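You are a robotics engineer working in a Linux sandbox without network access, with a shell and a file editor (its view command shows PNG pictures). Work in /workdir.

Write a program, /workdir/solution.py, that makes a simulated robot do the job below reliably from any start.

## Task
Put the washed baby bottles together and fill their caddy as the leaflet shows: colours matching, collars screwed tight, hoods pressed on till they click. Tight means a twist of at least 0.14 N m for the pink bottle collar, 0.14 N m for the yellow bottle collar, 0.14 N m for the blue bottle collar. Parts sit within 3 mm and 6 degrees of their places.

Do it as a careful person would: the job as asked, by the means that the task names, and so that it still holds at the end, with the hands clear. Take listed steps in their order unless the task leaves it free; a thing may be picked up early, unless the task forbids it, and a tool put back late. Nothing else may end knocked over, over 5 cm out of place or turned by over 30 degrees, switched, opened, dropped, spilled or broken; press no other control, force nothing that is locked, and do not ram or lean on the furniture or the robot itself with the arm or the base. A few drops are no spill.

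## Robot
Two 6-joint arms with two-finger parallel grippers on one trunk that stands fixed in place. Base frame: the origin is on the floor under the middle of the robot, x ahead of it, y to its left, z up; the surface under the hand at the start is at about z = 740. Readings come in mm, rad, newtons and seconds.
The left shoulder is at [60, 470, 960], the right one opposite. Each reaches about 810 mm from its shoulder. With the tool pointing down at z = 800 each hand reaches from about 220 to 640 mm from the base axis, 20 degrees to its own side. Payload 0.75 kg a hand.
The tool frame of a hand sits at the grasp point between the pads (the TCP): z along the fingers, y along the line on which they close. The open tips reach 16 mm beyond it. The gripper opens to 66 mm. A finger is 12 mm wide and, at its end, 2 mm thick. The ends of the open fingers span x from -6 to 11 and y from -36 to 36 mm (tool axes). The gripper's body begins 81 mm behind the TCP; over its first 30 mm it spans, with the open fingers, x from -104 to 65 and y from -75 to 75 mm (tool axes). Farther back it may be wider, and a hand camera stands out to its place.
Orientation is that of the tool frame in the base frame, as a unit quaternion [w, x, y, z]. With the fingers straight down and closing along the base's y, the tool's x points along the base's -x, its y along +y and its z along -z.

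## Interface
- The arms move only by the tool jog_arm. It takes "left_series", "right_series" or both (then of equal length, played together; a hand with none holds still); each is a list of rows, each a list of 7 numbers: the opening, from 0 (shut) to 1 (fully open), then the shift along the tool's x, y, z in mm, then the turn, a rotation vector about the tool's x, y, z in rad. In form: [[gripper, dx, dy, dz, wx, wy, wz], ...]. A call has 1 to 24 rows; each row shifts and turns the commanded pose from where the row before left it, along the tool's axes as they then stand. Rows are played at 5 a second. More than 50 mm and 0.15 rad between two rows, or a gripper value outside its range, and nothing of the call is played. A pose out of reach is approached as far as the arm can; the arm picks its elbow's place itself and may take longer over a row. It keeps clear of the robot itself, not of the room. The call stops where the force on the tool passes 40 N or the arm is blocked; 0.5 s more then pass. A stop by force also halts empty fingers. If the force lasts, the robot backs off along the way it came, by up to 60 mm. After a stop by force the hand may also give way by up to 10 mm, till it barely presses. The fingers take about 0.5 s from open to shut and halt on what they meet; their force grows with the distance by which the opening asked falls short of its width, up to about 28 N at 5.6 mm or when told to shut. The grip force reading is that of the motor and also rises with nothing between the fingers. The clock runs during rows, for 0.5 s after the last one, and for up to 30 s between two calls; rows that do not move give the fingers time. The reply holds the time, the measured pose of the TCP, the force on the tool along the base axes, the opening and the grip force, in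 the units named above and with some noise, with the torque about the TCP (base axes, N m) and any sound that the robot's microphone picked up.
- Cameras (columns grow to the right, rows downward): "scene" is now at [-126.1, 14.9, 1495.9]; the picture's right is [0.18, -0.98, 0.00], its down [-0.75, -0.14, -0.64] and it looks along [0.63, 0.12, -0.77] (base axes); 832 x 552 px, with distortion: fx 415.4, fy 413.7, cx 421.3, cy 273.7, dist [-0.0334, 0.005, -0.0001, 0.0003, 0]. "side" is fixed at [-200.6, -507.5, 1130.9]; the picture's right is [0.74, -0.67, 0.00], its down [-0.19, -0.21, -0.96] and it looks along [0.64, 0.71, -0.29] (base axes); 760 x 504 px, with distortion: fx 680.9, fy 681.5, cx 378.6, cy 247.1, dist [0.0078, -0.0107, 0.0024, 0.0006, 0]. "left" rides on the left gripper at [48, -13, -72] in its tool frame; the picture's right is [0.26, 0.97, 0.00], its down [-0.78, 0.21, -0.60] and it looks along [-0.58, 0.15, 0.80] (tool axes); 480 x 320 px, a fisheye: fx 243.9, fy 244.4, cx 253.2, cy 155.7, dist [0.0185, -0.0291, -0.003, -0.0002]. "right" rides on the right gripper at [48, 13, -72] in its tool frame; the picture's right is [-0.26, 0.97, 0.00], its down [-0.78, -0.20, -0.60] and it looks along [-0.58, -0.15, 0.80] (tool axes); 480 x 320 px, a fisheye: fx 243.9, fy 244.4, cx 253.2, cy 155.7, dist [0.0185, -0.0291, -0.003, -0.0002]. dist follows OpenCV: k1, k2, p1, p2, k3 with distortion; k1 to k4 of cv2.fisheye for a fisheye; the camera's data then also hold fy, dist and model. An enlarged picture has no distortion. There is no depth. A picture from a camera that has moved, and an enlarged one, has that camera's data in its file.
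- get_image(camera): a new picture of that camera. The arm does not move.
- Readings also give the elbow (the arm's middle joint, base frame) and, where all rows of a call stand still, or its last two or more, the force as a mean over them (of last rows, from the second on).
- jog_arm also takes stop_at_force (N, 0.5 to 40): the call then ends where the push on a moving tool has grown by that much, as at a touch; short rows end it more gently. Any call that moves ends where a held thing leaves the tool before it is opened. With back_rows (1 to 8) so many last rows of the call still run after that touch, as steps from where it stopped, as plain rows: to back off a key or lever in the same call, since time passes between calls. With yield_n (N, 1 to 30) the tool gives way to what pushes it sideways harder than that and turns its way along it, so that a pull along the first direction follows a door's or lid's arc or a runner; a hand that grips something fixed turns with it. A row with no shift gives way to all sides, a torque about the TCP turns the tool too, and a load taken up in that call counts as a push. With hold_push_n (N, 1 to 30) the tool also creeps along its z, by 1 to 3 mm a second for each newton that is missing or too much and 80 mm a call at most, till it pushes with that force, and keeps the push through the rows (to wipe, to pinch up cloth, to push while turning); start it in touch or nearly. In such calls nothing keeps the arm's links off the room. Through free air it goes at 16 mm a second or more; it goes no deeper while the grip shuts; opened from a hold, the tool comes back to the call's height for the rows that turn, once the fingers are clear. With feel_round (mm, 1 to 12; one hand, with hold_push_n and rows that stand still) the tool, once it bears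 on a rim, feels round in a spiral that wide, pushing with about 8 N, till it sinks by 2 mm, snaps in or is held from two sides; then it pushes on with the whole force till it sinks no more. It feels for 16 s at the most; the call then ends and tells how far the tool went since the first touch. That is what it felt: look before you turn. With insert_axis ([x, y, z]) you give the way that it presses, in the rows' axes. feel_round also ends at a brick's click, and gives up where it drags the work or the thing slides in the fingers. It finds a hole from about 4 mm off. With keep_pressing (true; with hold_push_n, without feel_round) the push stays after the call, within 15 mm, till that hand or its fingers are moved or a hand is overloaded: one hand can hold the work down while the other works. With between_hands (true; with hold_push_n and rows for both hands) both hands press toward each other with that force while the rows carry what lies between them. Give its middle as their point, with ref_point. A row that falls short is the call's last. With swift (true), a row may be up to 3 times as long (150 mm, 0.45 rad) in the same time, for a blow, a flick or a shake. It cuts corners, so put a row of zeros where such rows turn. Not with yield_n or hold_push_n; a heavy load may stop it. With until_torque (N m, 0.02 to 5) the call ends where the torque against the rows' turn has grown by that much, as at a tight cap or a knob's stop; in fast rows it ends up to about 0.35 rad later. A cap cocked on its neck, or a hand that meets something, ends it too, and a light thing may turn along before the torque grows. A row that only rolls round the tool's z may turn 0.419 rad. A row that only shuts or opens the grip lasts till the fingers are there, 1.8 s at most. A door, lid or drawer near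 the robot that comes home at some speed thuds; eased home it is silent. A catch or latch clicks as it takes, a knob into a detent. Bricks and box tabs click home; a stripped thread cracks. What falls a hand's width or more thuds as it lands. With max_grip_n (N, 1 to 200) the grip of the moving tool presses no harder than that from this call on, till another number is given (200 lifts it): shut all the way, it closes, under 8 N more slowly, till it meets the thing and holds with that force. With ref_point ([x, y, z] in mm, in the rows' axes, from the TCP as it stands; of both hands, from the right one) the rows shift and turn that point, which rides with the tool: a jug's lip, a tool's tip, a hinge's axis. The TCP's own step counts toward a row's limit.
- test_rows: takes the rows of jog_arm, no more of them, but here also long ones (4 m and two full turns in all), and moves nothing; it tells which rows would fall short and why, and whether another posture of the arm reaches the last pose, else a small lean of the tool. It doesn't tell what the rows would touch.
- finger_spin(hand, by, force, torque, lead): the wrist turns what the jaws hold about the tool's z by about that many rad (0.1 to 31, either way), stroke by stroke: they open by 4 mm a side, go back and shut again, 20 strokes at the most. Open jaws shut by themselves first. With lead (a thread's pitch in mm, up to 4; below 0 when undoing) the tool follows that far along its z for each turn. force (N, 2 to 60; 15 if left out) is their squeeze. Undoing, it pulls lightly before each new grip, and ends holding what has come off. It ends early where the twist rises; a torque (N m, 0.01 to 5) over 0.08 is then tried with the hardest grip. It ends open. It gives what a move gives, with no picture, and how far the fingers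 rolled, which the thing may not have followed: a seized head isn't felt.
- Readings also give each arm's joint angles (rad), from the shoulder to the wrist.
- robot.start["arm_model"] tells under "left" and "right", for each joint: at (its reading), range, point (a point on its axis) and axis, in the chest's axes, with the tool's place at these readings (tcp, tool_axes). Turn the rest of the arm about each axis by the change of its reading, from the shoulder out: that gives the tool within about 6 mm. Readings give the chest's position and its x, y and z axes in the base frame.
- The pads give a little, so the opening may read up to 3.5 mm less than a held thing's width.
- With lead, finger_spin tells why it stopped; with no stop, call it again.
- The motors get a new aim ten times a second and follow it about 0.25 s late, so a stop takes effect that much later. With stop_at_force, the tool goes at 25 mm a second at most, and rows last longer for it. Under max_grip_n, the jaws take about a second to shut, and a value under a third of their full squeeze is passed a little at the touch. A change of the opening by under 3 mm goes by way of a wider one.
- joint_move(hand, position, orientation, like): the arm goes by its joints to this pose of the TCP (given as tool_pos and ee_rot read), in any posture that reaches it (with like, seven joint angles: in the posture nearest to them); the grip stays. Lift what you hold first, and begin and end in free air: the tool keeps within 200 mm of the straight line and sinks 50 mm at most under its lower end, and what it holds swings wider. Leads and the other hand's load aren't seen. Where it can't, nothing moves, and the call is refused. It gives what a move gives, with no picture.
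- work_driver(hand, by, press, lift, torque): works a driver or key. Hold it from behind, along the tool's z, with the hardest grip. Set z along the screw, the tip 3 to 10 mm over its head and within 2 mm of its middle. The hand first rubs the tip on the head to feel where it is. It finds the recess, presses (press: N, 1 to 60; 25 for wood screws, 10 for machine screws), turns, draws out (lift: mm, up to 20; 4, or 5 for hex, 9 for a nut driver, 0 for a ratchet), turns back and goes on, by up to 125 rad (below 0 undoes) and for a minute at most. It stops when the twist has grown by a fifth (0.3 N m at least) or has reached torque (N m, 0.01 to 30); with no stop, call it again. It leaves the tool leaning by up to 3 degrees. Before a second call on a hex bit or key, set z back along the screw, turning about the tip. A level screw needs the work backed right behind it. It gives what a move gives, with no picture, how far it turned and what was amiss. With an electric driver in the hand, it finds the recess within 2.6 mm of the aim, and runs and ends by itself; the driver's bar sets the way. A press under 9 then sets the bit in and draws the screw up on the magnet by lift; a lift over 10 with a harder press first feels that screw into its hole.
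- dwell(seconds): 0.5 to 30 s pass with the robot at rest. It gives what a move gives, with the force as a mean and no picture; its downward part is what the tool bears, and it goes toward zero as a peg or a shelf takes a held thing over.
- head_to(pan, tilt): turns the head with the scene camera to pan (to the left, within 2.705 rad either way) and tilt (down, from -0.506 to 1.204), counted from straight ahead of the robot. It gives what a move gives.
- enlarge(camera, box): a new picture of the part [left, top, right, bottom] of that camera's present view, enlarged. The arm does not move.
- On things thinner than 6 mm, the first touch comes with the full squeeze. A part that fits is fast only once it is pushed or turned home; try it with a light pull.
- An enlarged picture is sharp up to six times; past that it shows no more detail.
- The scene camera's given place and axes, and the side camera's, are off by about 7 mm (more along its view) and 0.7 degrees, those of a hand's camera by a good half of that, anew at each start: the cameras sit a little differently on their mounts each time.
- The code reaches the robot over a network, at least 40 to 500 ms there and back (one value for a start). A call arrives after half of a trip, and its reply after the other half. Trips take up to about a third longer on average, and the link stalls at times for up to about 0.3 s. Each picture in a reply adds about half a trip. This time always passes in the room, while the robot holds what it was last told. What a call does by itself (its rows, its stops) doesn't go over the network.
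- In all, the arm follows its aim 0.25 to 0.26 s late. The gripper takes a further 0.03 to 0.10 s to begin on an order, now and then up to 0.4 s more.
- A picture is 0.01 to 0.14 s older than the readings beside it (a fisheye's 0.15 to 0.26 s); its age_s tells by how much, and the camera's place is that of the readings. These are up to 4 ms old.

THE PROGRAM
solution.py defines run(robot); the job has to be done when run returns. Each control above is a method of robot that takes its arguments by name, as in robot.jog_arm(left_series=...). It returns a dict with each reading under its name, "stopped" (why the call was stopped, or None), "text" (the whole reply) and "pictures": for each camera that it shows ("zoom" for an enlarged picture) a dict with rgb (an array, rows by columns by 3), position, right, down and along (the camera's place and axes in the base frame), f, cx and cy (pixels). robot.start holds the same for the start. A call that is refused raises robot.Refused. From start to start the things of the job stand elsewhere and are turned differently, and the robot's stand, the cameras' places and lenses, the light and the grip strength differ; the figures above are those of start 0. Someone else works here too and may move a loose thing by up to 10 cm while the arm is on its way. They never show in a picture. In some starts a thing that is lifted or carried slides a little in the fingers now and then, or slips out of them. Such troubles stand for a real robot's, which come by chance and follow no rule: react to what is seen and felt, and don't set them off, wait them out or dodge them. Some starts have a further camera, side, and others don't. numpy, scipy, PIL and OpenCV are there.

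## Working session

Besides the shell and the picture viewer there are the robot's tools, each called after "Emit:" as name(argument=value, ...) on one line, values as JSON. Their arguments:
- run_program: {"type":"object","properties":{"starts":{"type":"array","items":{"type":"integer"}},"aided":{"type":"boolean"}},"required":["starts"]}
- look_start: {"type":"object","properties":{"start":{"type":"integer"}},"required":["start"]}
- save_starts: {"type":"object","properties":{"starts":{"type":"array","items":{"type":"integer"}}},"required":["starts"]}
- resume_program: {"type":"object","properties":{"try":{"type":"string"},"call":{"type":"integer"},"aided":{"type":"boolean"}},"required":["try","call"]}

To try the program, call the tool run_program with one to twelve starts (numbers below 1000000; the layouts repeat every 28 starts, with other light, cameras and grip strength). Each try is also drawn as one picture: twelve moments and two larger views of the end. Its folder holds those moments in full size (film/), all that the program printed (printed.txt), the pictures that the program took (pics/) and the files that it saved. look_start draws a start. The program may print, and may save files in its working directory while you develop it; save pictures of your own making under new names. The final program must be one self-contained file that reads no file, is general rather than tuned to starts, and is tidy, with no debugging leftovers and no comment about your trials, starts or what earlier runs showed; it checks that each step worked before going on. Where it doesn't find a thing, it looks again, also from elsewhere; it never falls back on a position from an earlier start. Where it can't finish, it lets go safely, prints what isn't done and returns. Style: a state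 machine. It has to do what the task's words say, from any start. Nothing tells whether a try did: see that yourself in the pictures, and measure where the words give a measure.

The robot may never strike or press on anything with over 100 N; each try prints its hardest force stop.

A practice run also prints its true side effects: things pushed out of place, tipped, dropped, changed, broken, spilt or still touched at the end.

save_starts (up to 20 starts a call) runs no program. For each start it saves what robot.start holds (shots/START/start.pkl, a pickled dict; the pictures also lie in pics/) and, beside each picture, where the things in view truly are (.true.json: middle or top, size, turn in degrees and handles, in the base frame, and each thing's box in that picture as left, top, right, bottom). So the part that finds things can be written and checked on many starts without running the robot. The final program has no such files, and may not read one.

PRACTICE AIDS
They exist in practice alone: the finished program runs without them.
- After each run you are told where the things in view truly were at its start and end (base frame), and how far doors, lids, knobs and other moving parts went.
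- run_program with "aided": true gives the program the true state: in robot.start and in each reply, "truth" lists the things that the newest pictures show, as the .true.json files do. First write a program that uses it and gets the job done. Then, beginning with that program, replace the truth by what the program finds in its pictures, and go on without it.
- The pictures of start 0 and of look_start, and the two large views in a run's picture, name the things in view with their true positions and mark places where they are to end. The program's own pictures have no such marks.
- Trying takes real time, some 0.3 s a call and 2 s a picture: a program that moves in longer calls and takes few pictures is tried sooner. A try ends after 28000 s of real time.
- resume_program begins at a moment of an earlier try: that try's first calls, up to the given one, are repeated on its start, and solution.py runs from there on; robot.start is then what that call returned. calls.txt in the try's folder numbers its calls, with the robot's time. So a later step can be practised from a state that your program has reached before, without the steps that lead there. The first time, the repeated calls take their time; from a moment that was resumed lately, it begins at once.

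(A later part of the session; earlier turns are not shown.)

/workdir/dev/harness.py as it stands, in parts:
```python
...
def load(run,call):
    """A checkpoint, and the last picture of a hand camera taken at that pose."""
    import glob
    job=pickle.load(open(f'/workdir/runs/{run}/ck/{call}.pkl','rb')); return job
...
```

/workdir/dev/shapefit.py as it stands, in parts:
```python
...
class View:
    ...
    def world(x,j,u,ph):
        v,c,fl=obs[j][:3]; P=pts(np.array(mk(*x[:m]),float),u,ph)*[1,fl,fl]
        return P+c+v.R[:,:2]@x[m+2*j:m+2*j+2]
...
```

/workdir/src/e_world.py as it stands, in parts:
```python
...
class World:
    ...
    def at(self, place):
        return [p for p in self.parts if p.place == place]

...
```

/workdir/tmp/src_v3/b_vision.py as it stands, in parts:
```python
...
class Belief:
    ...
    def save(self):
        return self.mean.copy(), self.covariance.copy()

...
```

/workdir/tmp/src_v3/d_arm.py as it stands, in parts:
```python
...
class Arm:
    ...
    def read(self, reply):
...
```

```bash
cd /workdir; cat src/f_moves.py
```

```text
from e_world import *


# ------------------------------------------------------- moving and gripping

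# Where the fingertips end along a part (as a rule, at full stretch, upside down), its width there, the squeeze.
Grip = namedtuple('Grip', 'tips far_tips inverted_tips width squeeze')
GRIPS = {'bottle': Grip(64.0, 50.0, 26.0, 52.0, 200), 'teat': Grip(10.5, 10.5, 16.0, 27.0, 14),
         'collar': Grip(3.5, 5.0, 14.0, 47.0, 200), 'hood': Grip(14.0, 22.0, 22.0, 44.0, 200),
         'brush': Grip(39.0, 39.0, 39.0, 13.0, 200)}
FINGERTIP = 17.0
TIP_CORNERS = np.array([[7.7, 0, FINGERTIP], [-2.1, 0, FINGERTIP]])
EMPTY_WIDTH = 4.0
AMPLE_ROOM = 12.0
FERRY_COST = 9.0
FERRY_SPOTS = [np.array([x, y, TABLE]) for x in range(300, 421, 20) for y in range(-60, 261, 20)]
# The palm stays on the near side of the leaflet, which leans back from this x by so much for each mm of height.
BACK_EDGE, BACK_SLOPE = 690.0, 0.4


def stands(part):
    return abs(part.pose.z[2]) > 0.8


def opening_for(part):
    return min(GRIPS[part.kind].width + (35 if part.fallen else 17), FULL_OPENING)


def lean_of(held):
    """The lean of the tool at which a part, held as `held` in tool axes, is upright."""
    return float(np.arctan2(-held.z[0], -held.z[2]))


def ferries_needed(arm, kind, held, slack):
    """0 if a part that is held thus can go to its place, 1 if it can be stood up to be taken anew, else many."""
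    lean = np.degrees(lean_of(held))
    if kind == 'brush':
        return 0 if arm.side == 'left' and abs(lean - 50) < 5 + 2 * slack else 4
    if arm.side == 'left' and not slack < abs(lean) < 180 - slack:
        return 0
    return 1 if -55 < lean < 85 else 4


def grasp_of(part, yaw, lean=0.0, far=False):
    """The tool pose that takes a part across its axis; if it is far, with the ends of the fingers."""
    grip, axis, R = GRIPS[part.kind], part.pose.z, pointing(yaw, lean)
    if stands(part):
        R = swing(Z, axis * np.sign(axis[2])) @ R
    else:
        R = swing(R[:, 1], R[:, 1] - (R[:, 1] @ axis) * axis) @ R
    depth, from_top = 10.0 if far else 6.0, -R[:, 2] @ axis
    if from_top > 0.15:
        height = (grip.far_tips if far else grip.tips) - ((TIP_CORNERS - Z * depth) @ R.T @ axis).min()
    else:
        height = np.interp(from_top, (-1, 0), (grip.inverted_tips - FINGERTIP + depth, MIDDLES[part.kind]))
    grasp = Pose(R, part.pose(Z * height)).advanced(-depth)
    return grasp.shifted(Z * max(TABLE + 2 - grasp(TIP_CORNERS)[:, 2].min(), 0))


def holding_at(part, place, yaw, lean):
    """The tool pose that has a held part stand upright with its foot at a place."""
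    tool = Pose(pointing(yaw, lean))
    pose = tool @ part.frame.local
    return tool.turned(swing(pose.z, Z), pose.p).shifted(place - pose.p)


def laying_at(part, spot, yaw, lean):
    """The tool pose at which a held part, or else a fingertip, touches the table at a spot."""
    tool, (r, z) = Pose(pointing(yaw, lean)), part.shape.profile.T
    pose = tool @ part.frame.local
    lowest = min(pose.p[2] + (z * pose.z[2] - r * norm(pose.z[:2])).min(), tool(TIP_CORNERS)[:, 2].min() - 1.5)
    return tool.shifted(spot - [*pose(Z * MIDDLES[part.kind])[:2], lowest])


def yaws_at(arm, point, span=100, step=10):
    """Directions in which a hand may face at a point, as (cost, yaw)."""
    return [(2 * abs(off), heading(point, arm.side) + off) for off in np.radians(range(-span, span + 1, step))]


def best_of(options, room_of):
    """Of options (cost, ...), the one with most room for its cost: (worth, ...), or None if none has room."""
    best = None
    for cost, *option in sorted(options, key=lambda option: option[0]):
        if best and AMPLE_ROOM - cost <= best[0]:
            break
        room = min(room_of(*option), AMPLE_ROOM)
        if room > 1 and (best is None or room - cost > best[0]):
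            best = (room - cost, *option)
    return best


class Mover:
    """Safe travel, picking up and setting down."""

    def __init__(self, world):
        self.world, self.arms = world, world.link.arms

    # -- planning

    def outside(self, arm):
        """Points on a hand and on what it holds, in tool axes."""
        points = hand_points(max(arm.width, arm.grip * FULL_OPENING))
        return points if arm.held is None else np.vstack([points, arm.held.frame.local(arm.held.points)])

    def room(self, arm, poses, points, ignore=(), extra=()):
        """The room round a hand at some poses; below 0 if one is out of reach, too low or too far back."""
        room = np.inf
        for pose in poses:
            x, _, height = (pose(PALM_POINTS) - Z * TABLE).T
            room = min(room, 250 * arm.leeway(pose), height.min(), (BACK_EDGE + BACK_SLOPE * height - x).min())
            if room < 0:
                return room
        return min(room, *(self.world.clearance(pose(points), ignore, extra) for pose in poses))

    def plan_pick(self, part, extra=()):
        """The best way to take a part, also with extra bodies about: (worth, arm, yaw, lean, far), or None."""
        points, options = hand_points(opening_for(part)), []
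        beneath = [body for body in (*self.world.at('caddy'), *self.world.fixtures)
                   if norm((body.pose.p - part.pose.p)[:2]) < 15]

        def room_of(arm, *way):
            grasp = grasp_of(part, *way)
            poses = [grasp, grasp.advanced(-32), grasp.advanced(-75), grasp.shifted(Z * 60)]
            return self.room(arm, poses, points, [part, *beneath], extra)

        for arm in self.arms.values():
            if stands(part):
                yaws = yaws_at(arm, part.pose.p)
            else:
                along = np.arctan2(part.pose.z[1], part.pose.z[0]) + np.array([0, np.pi])
                yaws = [(abs(wrap(yaw - heading(part.pose.p, arm.side))), yaw) for yaw in along]
            for lean in np.radians(range(0 if stands(part) else -35, 66, 5)):
                for cost, yaw in yaws:
                    held = grasp_of(part, yaw, lean).inv() @ part.pose
                    cost += 10 * abs(lean) + FERRY_COST * ferries_needed(arm, part.kind, held, 1)
                    cost += 5 * sum(tried is arm and abs(wrap(y - yaw)) < 0.4 and abs(old - lean) < 0.15
                                    for tried, y, old, _ in part.ways_tried)
                    options += [(cost + 2 * far, arm, yaw, lean, far) for far in {False, lean > 0.6}]
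        return best_of(options, room_of)

    def plan_ferry(self, arm, extra):
        """Where and how to lay down what a hand holds: (worth, spot, yaw, lean, tilt), or None.

        It is to rest upright if that can be done, else with its top toward the left shoulder.
        """
        part, points, options, free = arm.held, self.outside(arm), [], {}
        for index, spot in enumerate(FERRY_SPOTS):
            take = Pose(pointing(heading(spot, 'left')), spot + Z * 20)
            if self.arms['left'].leeway(take) > 0.08:
                free[index] = self.world.clearance(take(hand_points(FULL_OPENING)), extra=extra)
        leans = [lean for lean in np.radians(range(-38, 66))
                 if laying_at(part, 0 * Z, 0, lean)(PALM_POINTS)[:, 2].min() > 10]
        for rank, degrees in enumerate(RESTING_TILTS[part.kind]):
            for tilt in np.radians([degrees, -degrees] if degrees % 180 else [degrees]):
                misfit, lean = min((abs(wrap(lean_of(part.frame.local) - lean - tilt)), lean) for lean in leans)
                for index in free:
                    spot = FERRY_SPOTS[index]
                    for cost, yaw in yaws_at(arm, spot, 160, 20):
                        off = abs(wrap(yaw - heading(spot, 'left') + np.pi * (tilt > 0)))
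                        cost += 8 * abs(off - 0.6) if degrees % 180 else 0
                        cost += FERRY_COST * rank + 40 * misfit ** 2 + norm(spot - part.pose.p) / 100
                        options.append((cost, index, yaw, lean, tilt))

        def room_of(index, yaw, lean, _):
            if free[index] < 9:
                return 0
            pose = laying_at(part, FERRY_SPOTS[index], yaw, lean)
            return min(free[index], self.room(arm, [pose, pose.shifted(Z * 55), pose.advanced(-70)], points)) - 8

        plan = best_of(options, room_of)
        return plan and (plan[0], FERRY_SPOTS[plan[1]], *plan[2:])

    # -- moving

    def travel(self, arm, pose, q=None):
        """Go through free air, in an arc as high as need be."""
        q = arm.joints_for(pose) if q is None else q
        if joint_margin(q) < 0:
            raise Trouble(f'the {arm.side} hand cannot reach {np.round(pose.p)}')
        if not arm.aim_known:
            arm.swing_to(arm.q)
        start, points = arm.goal, self.outside(arm)
        length = max(norm(arm.pose_at(start).p - pose.p) / 36, np.abs(q - start).max() / 0.1,
                     norm(arm.pose_at(start).offset_to(pose)[3:]) / 0.1)

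        def room_at(joints):
            spots = arm.pose_at(joints)(points)
            return min(self.world.clearance(spots), spots[:, 2].min() - TABLE)

        enough, paths = min(room_at(start) - 3, room_at(q) - 3, 25), []
        for arc, steep in ((0, 0), (0.06, 0), (0.12, 0), (0.2, 0), (0.2, 0.2), (0.3, 0), (0.3, 0.2), (0.42, 0.1)):
            path = [start + ramp(s, steep, 1 - steep) * (q - start) - arc * np.sin(np.pi * s) ** 0.7 * np.eye(6)[1]
                    for s in eased(int(length * (1 + 3 * steep) + 15 * arc) + 3)[:-1]] + [q]
            paths.append((min(map(room_at, path)), path))
            if paths[-1][0] > enough:
                break
        room, path = max(paths, key=lambda found: found[0])
        if room < min(enough, 3):
            raise Trouble(f'the {arm.side} hand has no free way to {np.round(pose.p)}')
        arm.forget_play(np.exp(-length / 8))
        arm.bias = np.zeros(3)
        arm.follow(path)
        if np.abs(arm.q - q).max() > 0.2:
            arm.swing_to(q)

    def park(self, *arms):
        for arm in arms:
            pose = Pose(pointing(0), SHOULDER[arm.side] * [1, 0.93, 1] + [210, 0, 50])
            if norm(arm.pose.p - pose.p) > 40:
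                self.travel(arm, pose)

    def back_off(self, arm):
        """Open an empty hand, and draw a hand away from whatever it is near."""
        if arm.held is None and arm.grip == 0:
            arm.set_grip(arm.width + 17, rows=4)
        pose = arm.pose_at(arm.goal)
        points = pose(self.outside(arm))
        gaps = [part.distance(points).min() for part in self.world.at('hand') if arm.held is None]
        if min(self.world.clearance(points), points[:, 2].min() - TABLE - 45, *gaps) < 25:
            ways = (Z * 45, Z * 20) if arm.held else (-60 * pose.z, Z * 45, -30 * pose.z)
            for end in (arm.drawn_in(pose.shifted(way)) for way in ways):
                if arm.leeway(end) > -0.1 and joint_margin(arm.joints_for(end, arm.q)) > -0.015:
                    arm.line(end, 60)
                    break

    # -- looking on the way

    def glance(self, arm, part):
        """Look at a part with a hand's camera. Tells whether it sits quite otherwise than was thought."""
        if part.place == 'hand':
            if part.holder.width < EMPTY_WIDTH:
                raise Trouble(f'the {part} has slipped out')
            part.loosen((1.0, 0.3, 1.0), (0.7, 1.5, 0.7))
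        elif part.place == 'table':
            part.loosen((1.5, 1.5, 0))
        view = self.world.view(arm.side)
        self.world.observe(view)
        return (part.match < 0.6 or part.fallen) and self.world.refit(view, part)

    def sight(self, arm, part):
        """Look, and insist on seeing a part as it is thought to be."""
        if self.glance(arm, part):
            raise Trouble(f'the {part} has shifted')
        if self.world.caddy_astray():
            raise Trouble('the caddy is not where it was')
        if part.agreement < 0.4:
            if part.place == 'table':
                part.lose()
            raise Trouble(f'the {part} is not where it was')

    def line_up(self, arm, target, back, part, tolerance=1.0):
        """Creep onto a pose and look, till it is met. `target` gives the pose from what is known by then."""
        for slack in (1.0, 1.2, 1.5, 1.8, 2.2):
            point = np.zeros(3) if arm.held is None else arm.held.frame.local.p
            arm.creep(target(), back, point)
            self.sight(arm, part)
            miss = target()(point) - arm.pose(point)
            note('miss', miss.round(1), np.degrees(angle_between(target().z, arm.pose.z)).round(1))
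            if norm(np.cross(miss, unit(back))) < slack * tolerance and angle_between(target().z, arm.pose.z) < 0.03:
                return

    # -- gripping

    def take(self, arm, part, grasp, start=75):
        """Come at a part along the tool, looking on the way, and grip it. `grasp` gives the tool's pose."""
        grip = GRIPS[part.kind]
        arm.grip = opening_for(part) / FULL_OPENING
        self.travel(arm, grasp().advanced(-start))
        self.sight(arm, part)
        arm.line(grasp().advanced(-40))
        self.sight(arm, part)
        self.line_up(arm, grasp, -15 * grasp().z, part, 1.8)
        if (grasp().p - arm.pose.p) @ grasp().z > 2:
            arm.arrive(grasp(), grasp().z)
        arm.set_grip(0, rows=5, max_grip_n=grip.squeeze)
        from_top = grasp().z @ part.pose.z < -0.9
        if not max(grip.width - 9, EMPTY_WIDTH) < arm.width < (grip.width if from_top else 2 * part.shape.radius) + 3:
            raise Trouble(f'the {arm.side} hand closed to {arm.width} mm on the {part}')
        self.world.leave_fixtures(part)
        held = arm.pose.inv() @ part.pose
        pads = held(Z * held.inv()(Z * 8)[2])
        held = held.turned(swing(held.z, held.z * [1, 0, 1]), pads).shifted(-Y * pads[1])
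        part.put('hand', arm.pose @ held, IN_HAND, arm)
        arm.held, part.fallen = part, False

    def pick(self, arm, part, way):
        self.take(arm, part, lambda: grasp_of(part, *way))
        arm.line(arm.pose.shifted(Z * 60), 60)
        self.sight(arm, part)

    def let_go(self, arm):
        part, arm.held = arm.held, None
        arm.set_grip(max(opening_for(part), arm.width + 12), rows=4)

    def set_down(self, arm, spot, yaw, lean, tilt):
        """Lay the held part on the table, where it comes to rest at about that tilt toward the yaw."""
        part = arm.held

        def over(height):
            return laying_at(part, spot + Z * height, yaw, lean)

        self.travel(arm, over(55))
        if self.glance(arm, part):
            raise Trouble(f'the {part} has shifted')
        arm.line(over(12), 70)
        self.glance(arm, part)
        arm.line(over(-1), 14)
        rest = resting(part.kind, np.degrees(abs(tilt)), yaw + np.pi * (tilt < 0))
        part.fallen = bool(tilt) or angle_between(rest.z, part.pose.z) > 0.2 or part.match < 0.4
        middle = Z * MIDDLES[part.kind]
        part.put('table', rest.shifted((part.pose(middle) - rest(middle)) * [1, 1, 0]), spreads((2, 2, 0.3), (0, 0, 3)))
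        self.let_go(arm)
        arm.line(arm.pose.advanced(-70), 70)
        self.glance(arm, part)
```

```bash
cd /workdir
ls runs/*/log.txt | tr '\n' ' '; grep -n -A22 '== PLACE pink collar' runs/030_start112/log.txt | grep -v truth | cut -c1-170; grep -n -A22 '== PLACE pink hood' runs/030_start112/log.txt | grep -v truth | cut -c1-170;  grep -n -A22 '== PLACE blue collar' runs/030_start112/log.txt | grep -v truth | cut -c1-170; ls runs/030_start112/pics | tail -12
```

```text
runs/008_start0/log.txt runs/009_start0/log.txt runs/011_start0/log.txt runs/012_start0/log.txt runs/013_start0/log.txt runs/014_start0/log.txt runs/015_start0/log.txt runs/016_start2/log.txt runs/017_start18/log.txt runs/017_start19/log.txt runs/017_start23/log.txt runs/017_start8/log.txt runs/018_start18/log.txt runs/018_start19/log.txt runs/018_start23/log.txt runs/018_start8/log.txt runs/019_start29/log.txt runs/019_start32/log.txt runs/019_start33/log.txt runs/019_start35/log.txt runs/019_start36/log.txt runs/019_start39/log.txt runs/019_start41/log.txt runs/019_start43/log.txt runs/019_start45/log.txt runs/019_start46/log.txt runs/019_start47/log.txt runs/019_start51/log.txt runs/020_start29/log.txt runs/020_start32/log.txt runs/020_start33/log.txt runs/020_start35/log.txt runs/020_start36/log.txt runs/020_start39/log.txt runs/020_start41/log.txt runs/020_start43/log.txt runs/020_start45/log.txt runs/020_start46/log.txt runs/020_start47/log.txt runs/020_start51/log.txt runs/024_start112/log.txt runs/024_start117/log.txt runs/024_start121/log.txt runs/024_start122/log.txt runs/024_start870013/log.txt runs/024_start98765/log.txt runs/025_start105/log.txt runs/025_start110/log.txt runs/025_start117/log.txt runs/025_start122/log.txt runs/026_start105/log.txt runs/026_start110/log.txt runs/026_start117/log.txt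 runs/026_start122/log.txt runs/027_start105/log.txt runs/027_start110/log.txt runs/027_start117/log.txt runs/027_start122/log.txt runs/028_start105/log.txt runs/028_start117/log.txt runs/028_start122/log.txt runs/029_start112/log.txt runs/029_start117/log.txt runs/029_start51/log.txt runs/030_start105/log.txt runs/030_start112/log.txt runs/030_start117/log.txt runs/030_start51/log.txt 1011:     == PLACE pink collar
1012-CHECKPOINT 518 PLACE
1013-   #519 t908 jog_a l n24  p[516.8 262.2 953.8] w46.8 g28.8 F[-2.   0.5  1.5] Mz-0.01  
1014-   #520 t909 jog_a l n3  p[515.7 281.  928.8] w46.8 g28.9 F[ 1.1 -0.2  2.7] Mz0.04  
1015-  look521 0.4s pcup0.6 pbot1.0 pcol0.8 otea0.4
1017-   #522 t912 jog_a l n3  p[517.1 283.9 896.4] w46.8 g28.9 F[ 0.6 -1.4  3.1] Mz0.07  
1018-   #523 t913 jog_a l n5  p[515.6 281.6 880.2] w46.8 g29.3 F[-2.7  1.7  2.5] Mz-0.01  
1019-  look524 0.4s pcup0.8 pbot1.0 pcol0.9 otea0.2 gbru1.0
1021-     miss [1.2 0.1 0.6] 0.2
1022-   #525 t915 jog_a l n2  p[517.7 284.9 893.6] w46.8 g28.9 F[ 1.4 -1.  -5.1] Mz0.03  
1023-   #526 t916 jog_a l n5  p[517.8 281.  882. ] w46.8 g28.8 F[1.4 0.1 4.5] Mz0.01  
1024-  look527 0.5s pcup0.9 pbot0.9 pcol0.9 otea0.2 gbru0.9
1026-     miss [-1.1  0.3 -1.7] 0.1
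1027-   #528 t919 jog_a l n5  p[517.3 281.4 868. ] w46.8 g28.8 F[ 1.2 -1.   8.5] Mz0.04  
1028-     height 99.8 100.8
1029-     == SCREW pink collar
1030-CHECKPOINT 528 SCREW
1031-   #529 t924 jog_a l n20 {'hold_push_n': 5, 'until_torque': 0.3} p[517.4 280.9 865.8] w46.8 g29.7 F[1.2 0.4 7.2] Mz0.03  
1032-     turned 12.18 0.02 [  0.4  -0.8 116.9]
1033-   #530 t924 joint l n0  p[517.1 280.9 865.8] w46.8 g28.9 F[ 3.1 -1.  -1.3] Mz-0.01  
1411:     == PLACE pink hood
1412-CHECKPOINT 714 PLACE
1413-   #715 t1224 jog_a l n15  p[513.8 282.2 942. ] w43.0 g29.2 F[-0.1 -0.6  3.9] Mz0.06  
1414-  look716 1.4s pcup0.4 ycup0.8 bcup0.7 pbot0.9 ybot0.9 bbot0.6 pcol1.0 ycol0.9 bcol1.0 phoo0.9 yhoo0.9 bhoo0.7 gbru0.9
1416-   #717 t1227 jog_a l n2  p[514.3 283.3 915.8] w43.0 g29.0 F[-1.3 -0.3  2.8] Mz0.04  
1417-   #718 t1229 jog_a l n5  p[513.9 281.6 902.1] w43.0 g28.9 F[ 1.1 -0.5  3.6] Mz0.02  
1418-  look719 1.2s pcup0.6 ycup0.6 bcup0.7 pbot1.0 ybot0.9 bbot0.7 pcol0.9 ycol1.0 phoo0.9 yhoo1.0 gbru1.0
1420-     miss [ 0.9 -0.2 -0.5] 0.1
1421-   #720 t1232 jog_a l n5  p[515.  281.  889.3] w43.0 g29.6 F[ 1.1 -1.1  5.3] Mz0.01  
1422-     height 108.7 110.6
1423-     == PRESS pink hood
1424-CHECKPOINT 720 PRESS
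1425-   #721 t1234 jog_a l n9 {'hold_push_n': 6} p[515.7 281.1 888.5] w43.0 g29.3 F[-0.7  0.2  8.2] Mz0.0  heard: snap
1426-     == RELEASE pink hood
1427-CHECKPOINT 721 RELEASE
1428-   #722 t1235 joint l n0  p[515.7 281.9 888.9] w43.0 g29.1 F[-9.   5.2 -1.2] Mz-0.07  
1429-   #723 t1237 jog_a l n4  p[515.1 281.9 889. ] w60.9 g0.2 F[-9.6  4.3 -0.3] Mz-0.06  
1430-   #724 t1238 jog_a l n5  p[514.1 281.  948.6] w60.9 g0.1 F[ 3.5  0.  -5.5] Mz-0.07  
1431-     == CHECK pink hood
1432-CHECKPOINT 724 CHECK
1433-  look725 1.0s pcup0.4 ycup0.7 bcup0.7 pbot0.9 ybot0.9 bbot0.6 pcol0.9 ycol1.0 bcol1.0 phoo1.0 yhoo0.9 bhoo0.6 gbru1.0
873:     == PLACE blue collar
874-CHECKPOINT 446 PLACE
875-   #447 t769 jog_a l n23  p[491.1 111.6 927. ] w45.6 g28.8 F[-12.1  10.7  -3.3] Mz-0.02  
876-  look448 0.7s ycup0.6 bcup0.7 pbot0.6 ybot0.8 bbot0.9 ycol0.9 bcol0.8 otea0.3 otea0.9 otea0.9 gtub1.0
878-   #449 t772 jog_a l n3  p[492.5 114.8 895.1] w45.6 g29.2 F[ 1.9 -2.3  3.3] Mz0.03  
879-   #450 t773 jog_a l n5  p[491.2 112.9 880.9] w45.6 g29.0 F[ 1.  -0.6  3.9] Mz0.03  
880-  look451 0.9s bcup0.8 pbot0.9 ybot0.6 bbot0.8 ycol0.9 bcol0.9 otea0.2 otea0.9 otea0.7 gtub0.4
882-     miss [-0.5  0.5 -1.4] 0.2
883-   #452 t776 jog_a l n5  p[490.1 113.2 866.1] w45.6 g29.4 F[-4.3  2.3  4.4] Mz0.03  
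884-     height 99.8 100.0
885-     == SCREW blue collar
886-CHECKPOINT 452 SCREW
887-   #453 t781 jog_a l n20 {'hold_push_n': 5, 'until_torque': 0.3} p[493.2 114.2 863.8] w45.6 g29.1 F[ 7.  -5.6 10.6] Mz0.08  
888-     turned 12.18 0.05 [  1.9  -0.4 114.8]
889-   #454 t782 joint l n0  p[491.8 115.5 864.2] w45.6 g28.7 F[ 16.2 -13.4  -0.7] Mz0.02  
890-   #455 t783 jog_a l n3  p[492.  115.8 864.5] w57.5 g0.1 F[ 7.9 -5.8 -1.8] Mz-0.04  
891-   #456 t788 jog_a l n24  p[491.4 114.7 898. ] w57.5 g0.0 F[ 1.5 -1.8 -2.8] Mz-0.04  
892-   #457 t794 jog_a l n23  p[491.2 115.  897.9] w57.5 g0.0 F[ 15.1 -14.1  -0.2] Mz0.01  
893-  look458 0.8s ycup0.8 bcup0.4 ybot0.9 bbot1.0 ycol0.9 bcol1.0 otea1.0 otea0.6 gtub0.8 gbru1.0
895-   #459 t796 jog_a l n5  p[490.7 115.2 880.8] w57.5 g0.0 F[ 0.2 -0.5  3.5] Mz0.01  
805_left.json
805_left.png
811_left.json
811_left.png
812_zoom.json
812_zoom.png
813_zoom.json
813_zoom.png
814_zoom.json
814_zoom.png
817_zoom.json
817_zoom.png
```

```bash
cd /workdir; cat > tmp/teat_stats.py <<'E'
import glob,re,numpy as np,collections
S=collections.defaultdict(list)
for f in sorted(glob.glob('runs/0[12][0-9]_*/log.txt')+glob.glob('runs/030_*/log.txt')):
    if int(f[5:8])<19: continue
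    blocks=re.split(r'\n\s+== ',open(f).read())
    for b,nxt in zip(blocks,blocks[1:]):
        head=b.split('\n')[0]; nh=nxt.split('\n')[0]
        looks=[l for l in b.split('\n') if l.startswith('  look')]
        teats=[[float(x) for x in re.findall(r'otea([\d.]+)',l)] for l in looks]
        if head.startswith('CHOOSE') and nh.startswith('PICK') and 'collar' in nh and len(looks)==3 and 'pbot' in looks[1] and 'bbot' in looks[1]:
            S['survey before collar n=%d'%len(teats[1])].append((min(teats[1],default=-1),f[5:-8],looks[1][2:9]))
        if head.startswith('CHOOSE') and nh.startswith('PICK') and 'hood' in nh and len(looks)==3 and 'pbot' in looks[1] and 'bbot' in looks[1] and teats[1]:
            S['survey before hood'].append((min(teats[1]),f[5:-8],looks[1][2:9]))
        if head.startswith('PLACE pink collar') and teats:
            S['place pink collar high'].append((min(teats[0],default=-1),f[5:-8],looks[0][2:9]))
            S['place pink collar low'].append((min(teats[-1],default=-1),f[5:-8],looks[-1][2:9]))
for k,v in S.items():
    v.sort(); print(k,len(v),dict(collections.Counter(x[0] for x in v))); print('   ',v[:14])
E
python3 tmp/teat_stats.py
```

```text
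survey before collar n=3 179 {0.0: 3, 0.1: 3, 0.2: 3, 0.3: 2, 0.4: 4, 0.5: 11, 0.6: 19, 0.7: 9, 0.8: 19, 0.9: 58, 1.0: 48}
    [(0.0, '030_start117', 'look360'), (0.0, '030_start117', 'look404'), (0.0, '030_start117', 'look432'), (0.1, '024_start98765', 'look359'), (0.1, '029_start112', 'look478'), (0.1, '029_start51', 'look360'), (0.2, '029_start112', 'look367'), (0.2, '029_start112', 'look394'), (0.2, '029_start112', 'look447'), (0.3, '020_start35', 'look384'), (0.3, '030_start112', 'look404'), (0.4, '025_start122', 'look377'), (0.4, '030_start112', 'look432'), (0.4, '030_start112', 'look478')]
place pink collar high 46 {-1: 8, 0.0: 3, 0.1: 4, 0.2: 1, 0.4: 1, 0.6: 1, 0.7: 1, 0.8: 6, 0.9: 9, 1.0: 12}
    [(-1, '020_start36', 'look515'), (-1, '020_start43', 'look322'), (-1, '024_start122', 'look432'), (-1, '024_start870013', 'look489'), (-1, '024_start98765', 'look398'), (-1, '026_start122', 'look487'), (-1, '027_start117', 'look420'), (-1, '029_start51', 'look474'), (0.0, '029_start112', 'look524'), (0.0, '029_start112', 'look575'), (0.0, '030_start117', 'look446'), (0.1, '029_start112', 'look492'), (0.1, '029_start112', 'look500'), (0.1, '029_start112', 'look516')]
place pink collar low 46 {0.0: 3, 0.1: 4, 0.2: 2, 0.9: 15, 1.0: 22}
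    [(0.0, '029_start112', 'look524'), (0.0, '029_start112', 'look575'), (0.0, '030_start117', 'look455'), (0.1, '029_start112', 'look492'), (0.1, '029_start112', 'look500'), (0.1, '029_start112', 'look516'), (0.1, '029_start112', 'look583'), (0.2, '029_start112', 'look508'), (0.2, '030_start112', 'look527'), (0.9, '020_start29', 'look375'), (0.9, '020_start32', 'look527'), (0.9, '020_start41', 'look387'), (0.9, '020_start51', 'look420'), (0.9, '024_start121', 'look416')]
survey before hood 176 {0.0: 13, 0.1: 2, 0.2: 1, 0.4: 2, 0.5: 2, 0.7: 3, 0.8: 15, 0.9: 77, 1.0: 61}
    [(0.0, '030_start112', 'look554'), (0.0, '030_start112', 'look582'), (0.0, '030_start112', 'look609'), (0.0, '030_start112', 'look624'), (0.0, '030_start112', 'look650'), (0.0, '030_start112', 'look677'), (0.0, '030_start112', 'look703'), (0.0, '030_start117', 'look482'), (0.0, '030_start117', 'look510'), (0.0, '030_start117', 'look535'), (0.0, '030_start117', 'look563'), (0.0, '030_start117', 'look588'), (0.0, '030_start117', 'look616'), (0.1, '029_start112', 'look631')]
survey before collar n=2 2 {1.0: 2}
    [(1.0, '020_start51', 'look326'), (1.0, '028_start117', 'look431')]
```

```bash
cd /workdir; cat > tmp/teat_stats2.py <<'E'
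import sys; sys.path[:0]=['/workdir/dev']
from harness import *
import glob,re,collections
R=[]
for f in sorted(glob.glob('runs/0[23][0-9]_*/log.txt')):
    run=f[5:-8]; L=open(f).read().split('\n'); st=[(i,l.strip()) for i,l in enumerate(L) if l.strip().startswith('== ')]
    for (i,a),(j,b) in zip(st,st[1:]):
        if a.startswith('== PLACE') and ('collar' in a or 'hood' in a) and (b.startswith('== SCREW') or b.startswith('== PRESS')):
            call=int(L[j+1].split()[1])
            try: job=load(run,call)
            except Exception as e: print(run,call,e); continue
            p=job.part
            for t in job.world.at('caddy'):
                if t.frame.parent is p.frame.parent and t is not p:
                    R.append((p.kind,t.kind,round(t.agreement,2),round(t.match,2),int(t.visible),int(t.blind),p.paint,run,call))
for k in (('collar','teat'),('hood','teat'),('hood','collar')):
    v=sorted(r[2:] for r in R if r[:2]==k); print(k,len(v),'visible',np.percentile([x[2] for x in v],[0,5,50,100]))
    for x in v[:12]: print('  ',x)
E
python3 tmp/teat_stats2.py 2>&1 | tail -50
```

```text
('collar', 'teat') 113 visible [40. 43. 53. 64.]
   (np.float64(0.0), np.float64(0.0), 45, 0, 'pink', '030_start117', 456)
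   (np.float64(0.24), np.float64(0.24), 45, 0, 'pink', '030_start112', 528)
   (np.float64(0.32), np.float64(0.18), 45, 20, 'blue', '029_start117', 378)
   (np.float64(0.54), np.float64(0.54), 52, 0, 'blue', '026_start105', 388)
   (np.float64(0.55), np.float64(0.4), 40, 11, 'blue', '028_start117', 371)
   (np.float64(0.55), np.float64(0.53), 43, 1, 'blue', '024_start112', 405)
   (np.float64(0.57), np.float64(0.57), 49, 0, 'blue', '029_start112', 411)
   (np.float64(0.59), np.float64(0.59), 54, 0, 'blue', '020_start46', 366)
   (np.float64(0.62), np.float64(0.1), 48, 41, 'blue', '020_start36', 395)
   (np.float64(0.63), np.float64(0.63), 54, 0, 'blue', '020_start51', 346)
   (np.float64(0.64), np.float64(0.62), 48, 1, 'blue', '020_start43', 449)
   (np.float64(0.66), np.float64(0.6), 52, 5, 'blue', '030_start51', 401)
('hood', 'teat') 75 visible [ 0.  0.  0. 10.]
   (np.float64(0.0), np.float64(0.0), 0, 0, 'blue', '020_start32', 601)
   (np.float64(0.0), np.float64(0.0), 0, 0, 'blue', '020_start35', 578)
   (np.float64(0.0), np.float64(0.0), 0, 0, 'blue', '020_start43', 527)
   (np.float64(0.0), np.float64(0.0), 0, 0, 'blue', '020_start46', 515)
   (np.float64(0.0), np.float64(0.0), 0, 0, 'blue', '020_start47', 542)
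   (np.float64(0.0), np.float64(0.0), 0, 0, 'blue', '020_start51', 709)
   (np.float64(0.0), np.float64(0.0), 0, 0, 'blue', '024_start112', 558)
   (np.float64(0.0), np.float64(0.0), 0, 0, 'blue', '024_start117', 481)
   (np.float64(0.0), np.float64(0.0), 0, 0, 'blue', '024_start121', 544)
   (np.float64(0.0), np.float64(0.0), 0, 0, 'blue', '024_start122', 514)
   (np.float64(0.0), np.float64(0.0), 0, 0, 'blue', '024_start870013', 573)
   (np.float64(0.0), np.float64(0.0), 0, 0, 'blue', '024_start98765', 524)
('hood', 'collar') 75 visible [14. 54. 61. 67.]
   (np.float64(0.56), np.float64(0.56), 62, 0, 'pink', '020_start46', 569)
   (np.float64(0.64), np.float64(0.64), 59, 0, 'blue', '028_start105', 526)
   (np.float64(0.69), np.float64(0.69), 61, 0, 'blue', '030_start105', 532)
   (np.float64(0.72), np.float64(0.72), 60, 0, 'pink', '020_start47', 599)
   (np.float64(0.73), np.float64(0.72), 60, 1, 'blue', '020_start47', 542)
   (np.float64(0.75), np.float64(0.32), 19, 11, 'yellow', '029_start112', 763)
   (np.float64(0.75), np.float64(0.71), 63, 3, 'yellow', '020_start46', 625)
   (np.float64(0.75), np.float64(0.75), 61, 0, 'blue', '020_start32', 601)
   (np.float64(0.77), np.float64(0.77), 61, 0, 'blue', '024_start121', 544)
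   (np.float64(0.77), np.float64(0.77), 62, 0, 'blue', '020_start35', 578)
   (np.float64(0.78), np.float64(0.75), 57, 2, 'blue', '024_start117', 481)
   (np.float64(0.78), np.float64(0.78), 60, 0, 'pink', '030_start105', 588)
```

```bash
cd /workdir; python3 - <<'E'
from PIL import Image
import glob
def near(run,call):
    fs=sorted(f for f in glob.glob(f'runs/{run}/ov/*.jpg') if 'trouble' not in f and int(f[-8:-4])<=call); return fs[-1]
ims=[Image.open(near(*a)).resize((640,427)) for a in (('030_start112',528),('030_start117',456),('029_start117',378),('026_start105',388))]
ims+=[Image.open('runs/024_start98765/ov/0359.jpg').resize((640,427)),Image.open('runs/030_start112/ov/0387.jpg').resize((640,427))]
S=Image.new('RGB',(1280,1281))
for i,m in enumerate(ims): S.paste(m,(640*(i%2),427*(i//2)))
S.save('tmp/teat_cases.png')
E
grep -n -B3 -A12 'look359' runs/024_start98765/log.txt | grep -v truth | cut -c1-220
```

```text
716-     sits [ 0.1 -0.  95.5] 0.7 0.96
717-     == CHOOSE blue collar
718-CHECKPOINT 356 CHOOSE
719:  look359 1.2s pcup1.0 ycup0.6 pbot0.7 ybot0.6 ycol1.0 otea1.0 otea0.9 gbru1.0
721:  look359 1.1s pcup1.0 ycup0.7 bcup0.5 pbot0.7 ybot0.7 bbot0.5 pcol0.9 ycol1.0 bcol0.9 bhoo1.0 otea1.0 otea1.0 otea0.1 gtub0.5 gbru1.0
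723:  look359 1.4s ycup0.8 bcup0.6 ybot0.8 bbot0.6 pcol0.9 ycol1.0 bcol0.9 phoo1.0 yhoo1.0 bhoo1.0 otea0.9 otea0.1 gtub0.5
725-     == PICK pink collar
726-CHECKPOINT 359 PICK
727-     plan right -0.9 [56. 15.] False
728-   #360 t666 jog_a l n18  p[ 270.3  436.6 1009.6] w63.4 g0.1 F[ 6.8 -1.4  2.2] Mz-0.03  
729-   #361 t670 jog_a r n16  p[492.2 -29.9 834.8] w65.7 g0.0 F[-12.3 -11.8   0.9] Mz0.0  
730-  look362 1.1s bcup0.8 bbot0.8 pcol0.9 bcol1.0 bhoo1.0 gtub0.5
732-   #363 t672 jog_a r n2  p[497.5 -24.4 800.5] w65.7 g0.1 F[-12.4 -12.9   2.9] Mz0.0  
733-  look364 1.0s bcup0.8 bbot0.7 pcol0.9 bcol1.0 bhoo1.0 gtub0.4
735-   #365 t674 jog_a r n2  p[500.  -16.5 776.1] w65.7 g0.1 F[-13.3 -13.6   2.5] Mz0.01  
```

View /workdir/tmp/teat_cases.png

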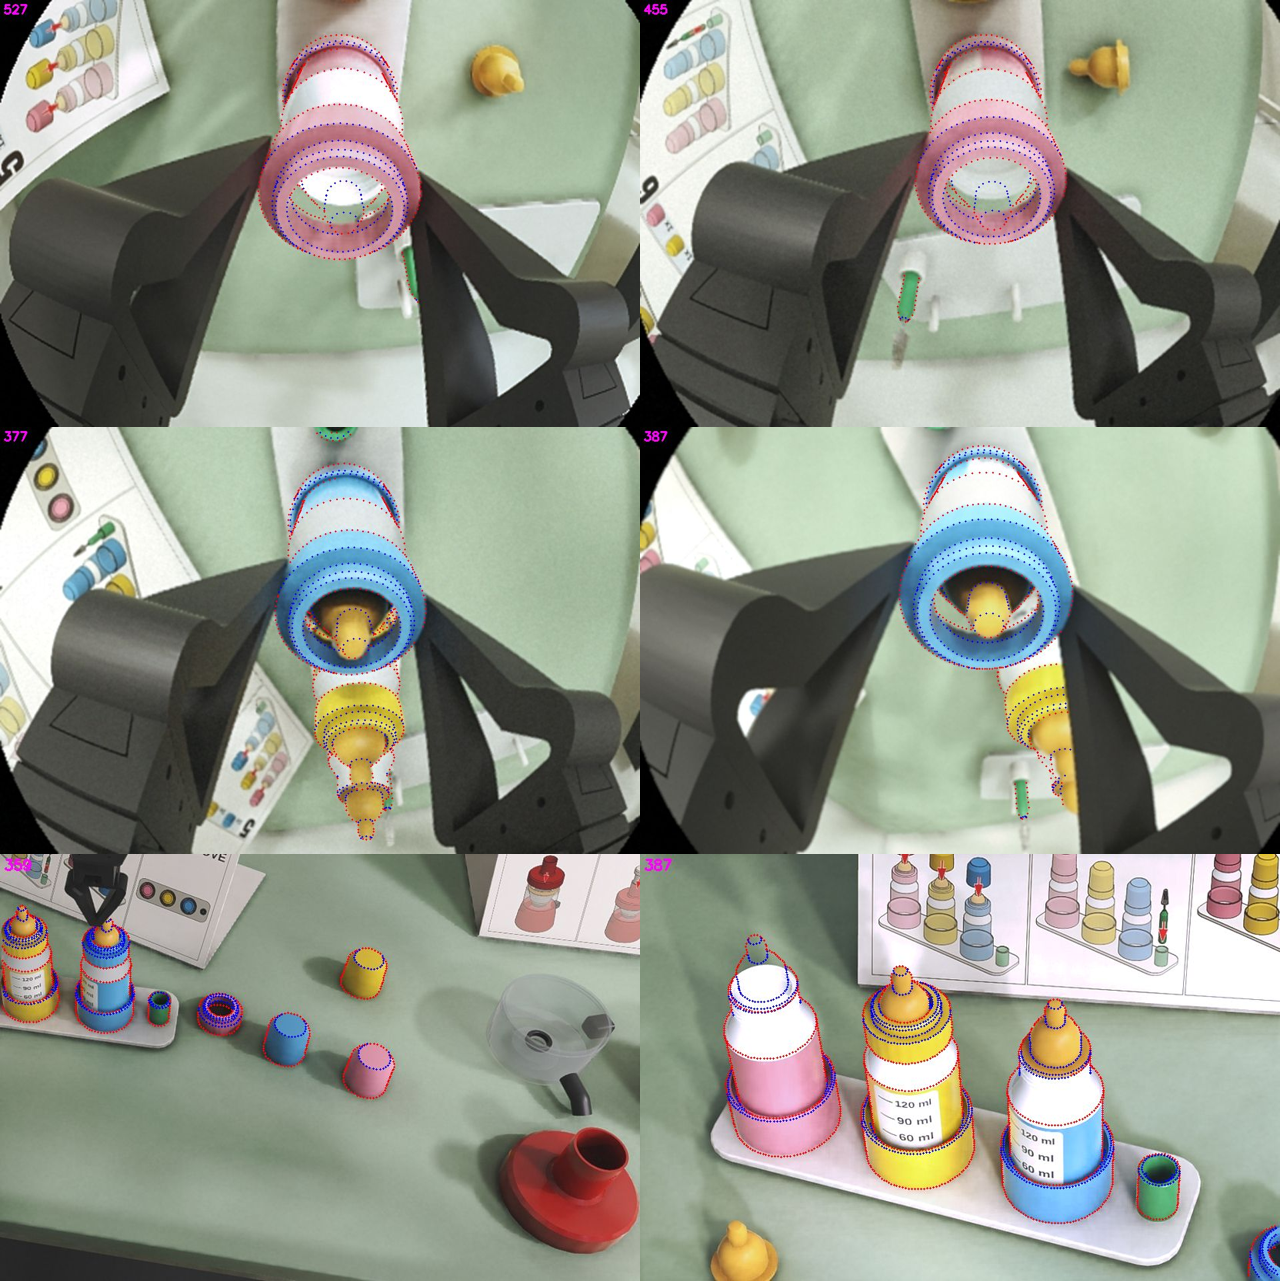

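```bash
cd /workdir; sed -n 1,175p src/b_vision.py
```

```text
from a_geom import *


# ---------------------------------------------------------------- estimation

class Belief:
    """One joint Gaussian over all unknowns: errors of arms and cameras, and the places of things."""

    def __init__(self):
        self.mean, self.covariance = np.zeros(0), np.zeros((0, 0))

    def add(self, spread):
        slots = len(self.mean) + np.arange(len(spread))
        self.mean = np.r_[self.mean, np.zeros(len(spread))]
        self.covariance = np.pad(self.covariance, (0, len(spread)))
        self.loosen(slots, spread)
        return slots

    def loosen(self, slots, spread):
        self.covariance[slots, slots] += np.square(spread)

    def fade(self, slots, keep, spread):
        """Keep only a share of what is known about some unknowns; the rest is drawn anew."""
        self.mean[slots] *= keep
        self.covariance[slots] *= keep
        self.covariance[:, slots] *= keep
        self.loosen(slots, np.sqrt(1 - keep ** 2) * spread)

    def save(self):
        return self.mean.copy(), self.covariance.copy()

    def restore(self, saved):
        self.mean, self.covariance = saved[0].copy(), saved[1].copy()

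    def correct(self, prior, rows, gaps, weights, width):
        """Start from a saved prior and close the gaps, with little heed to those well beyond `width`."""
        mean, covariance = prior
        used = np.flatnonzero(np.abs(rows).max(0) > 1e-7)
        J, P = rows[:, used], covariance[:, used]
        gaps = gaps + J @ (self.mean - mean)[used]
        for share in (1.0, 0.6, 0.4, 0.3, 0.3):
            rest = gaps - J @ (self.mean - mean)[used]
            weight = weights / (1 + (rest / (share * width)) ** 2) ** 2
            A = J.T @ (weight[:, None] * J)
            gain = P @ np.linalg.inv(np.eye(len(used)) + A @ P[used])
            self.mean = mean + gain @ (J.T @ (weight * gaps))
        covariance = covariance - gain @ A @ P.T
        self.covariance = (covariance + covariance.T) / 2
        return gaps - J @ (self.mean - mean)[used]


def spreads(shift, tilt):
    """Six spreads from those of a shift in mm and of a turn in degrees."""
    return np.r_[np.broadcast_to(shift, 3), np.radians(np.broadcast_to(tilt, 3))]


class Frame:
    """A pose that rides on a parent frame; if it has slots in a belief, it is off by those six unknowns."""

    def __init__(self, rest, parent=None, belief=None, slots=None):
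        self.rest, self.parent, self.belief, self.slots = rest, parent, belief, slots

    @property
    def local(self):
        return self.rest if self.belief is None else self.rest.nudged(self.belief.mean[self.slots])

    @property
    def pose(self):
        return self.local if self.parent is None else self.parent.pose @ self.local

    def twists(self, belief):
        """How the frame moves with each unknown: velocity at the base origin, and turn."""
        twists = np.zeros((6, len(belief.mean))) if self.parent is None else self.parent.twists(belief)
        if self.belief is belief:
            axes = np.eye(3) if self.parent is None else self.parent.pose.R
            twists[:3, self.slots] += np.hstack([axes, np.cross(self.pose.p, axes.T).T])
            twists[3:, self.slots[3:]] += axes
        return twists


# ------------------------------------------------------------------ pictures

# Hue in degrees, its half width, and the least chroma of each paint in a balanced picture.
PAINTS = {'pink': (-2, 38, 0.12), 'orange': (68, 30, 0.33), 'yellow': (76, 30, 0.36),
          'green': (178, 32, 0.24), 'blue': (232, 34, 0.17)}
TABLE_COLOUR = np.array([0.9, 1.0, 0.86])


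def ramp(value, low, high):
    return np.clip((value - low) / (high - low), 0, 1)


def paint_share(rgb, paint):
    """How much each colour looks like a paint, from 0 to 1."""
    top = np.maximum(rgb.max(-1), 1)
    u = (rgb[..., 0] - rgb[..., 1]) / top
    v = ((rgb[..., 0] + rgb[..., 1]) / 2 - rgb[..., 2]) / top
    chroma = np.hypot(u, v)
    if paint == 'black':
        return ramp(top, 115, 80) * ramp(chroma * top, 30, 18)
    if paint == 'white':
        return ramp(top, 90, 150) * ramp(np.hypot(u - 0.01, v), 0.13, 0.06)
    hue, width, least = PAINTS[paint]
    off = np.abs((np.degrees(np.arctan2(v, u)) - hue + 180) % 360 - 180)
    return ramp(off, width * 1.3, width * 0.8) * ramp(chroma, least * 0.6, least * 1.2) * ramp(top, 30, 55)


def table_gains(rgb):
    """Channel gains that give the table, the greenest large area, its usual colour."""
    px = rgb[::3, ::3].reshape(-1, 3).astype(float)
    px = px[(px.max(1) > 70) & (px.max(1) < 245)]
    green = 1 - (0.7 * px[:, 0] + 0.3 * px[:, 2]) / np.maximum(px[:, 1], 1)
    table = px[(green > 0.045) & (green < 0.25) & (px[:, 2] < 1.04 * px[:, 1])]
    if len(table) < 0.05 * rgb.size / 27:
        return None
    return TABLE_COLOUR / np.median(table / table[:, 1:2], axis=0)


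def given_pose(picture):
    axes = np.column_stack([picture['right'], picture['down'], picture['along']])
    return Pose(Rotation.from_matrix(axes).as_matrix(), picture['position'])


class View:
    """A picture with its lens and the pose of its camera."""

    def __init__(self, picture, frame, gains=1.0):
        raw = picture['rgb'].astype(np.float32)
        clipped, balanced = ramp(raw, 246, 253), raw * np.float32(gains)
        self.rgb = balanced + clipped * (balanced.max(-1, keepdims=True) - balanced)
        self.glare, self.blank = clipped.max(-1), clipped.min(-1)
        self.size = np.array(self.rgb.shape[1::-1])
        self.frame = frame
        self.focal = np.array([picture['f'], picture.get('fy', picture['f'])])
        self.centre = np.array([picture['cx'], picture['cy']])
        self.model = picture.get('model')
        self.dist = np.array(picture.get('dist', np.zeros(5)), float)
        self.blockers = []
        self.shares = {}

    @property
    def eye(self):
        return self.frame.pose.p

    def project(self, points):
        q = self.frame.pose.inv()(np.atleast_2d(points))
        k = self.dist
        if self.model == 'fisheye':
            r = np.maximum(np.hypot(q[:, 0], q[:, 1]), 1e-9)
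            a = np.minimum(np.arctan2(r, q[:, 2]), 1.45)
            xy = q[:, :2] * (a * np.polyval([k[3], k[2], k[1], k[0], 1], a * a) / r)[:, None]
        else:
            x, y = np.clip(q[:, :2] / np.maximum(q[:, 2:], 1e-3), -3, 3).T
            r2 = x * x + y * y
            g = np.polyval([k[4], k[1], k[0], 1], r2)
            xy = np.column_stack([x * g + 2 * k[2] * x * y + k[3] * (r2 + 2 * x * x),
                                  y * g + 2 * k[3] * x * y + k[2] * (r2 + 2 * y * y)])
        return xy * self.focal + self.centre

    def rays(self, pixels):
        xy = ((np.atleast_2d(pixels) - self.centre) / self.focal).reshape(-1, 1, 2)
        undo = cv2.fisheye.undistortPoints if self.model == 'fisheye' else cv2.undistortPoints
        xy = undo(xy, np.eye(3), self.dist).reshape(-1, 2)
        return unit(np.column_stack([xy, np.ones(len(xy))])) @ self.frame.pose.R.T

    def on_level(self, pixels, z):
        d = self.rays(pixels)
        return self.eye + d * ((z - self.eye[2]) / np.minimum(d[:, 2], -1e-3))[:, None]

    def shows(self, pixels, margin=3):
        inside = ((pixels >= margin) & (pixels <= self.size - 1 - margin)).all(1)
        if self.model == 'fisheye':
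            inside &= np.linalg.norm(pixels - self.centre, axis=1) < 0.97 * self.focal[0]
        return inside
```

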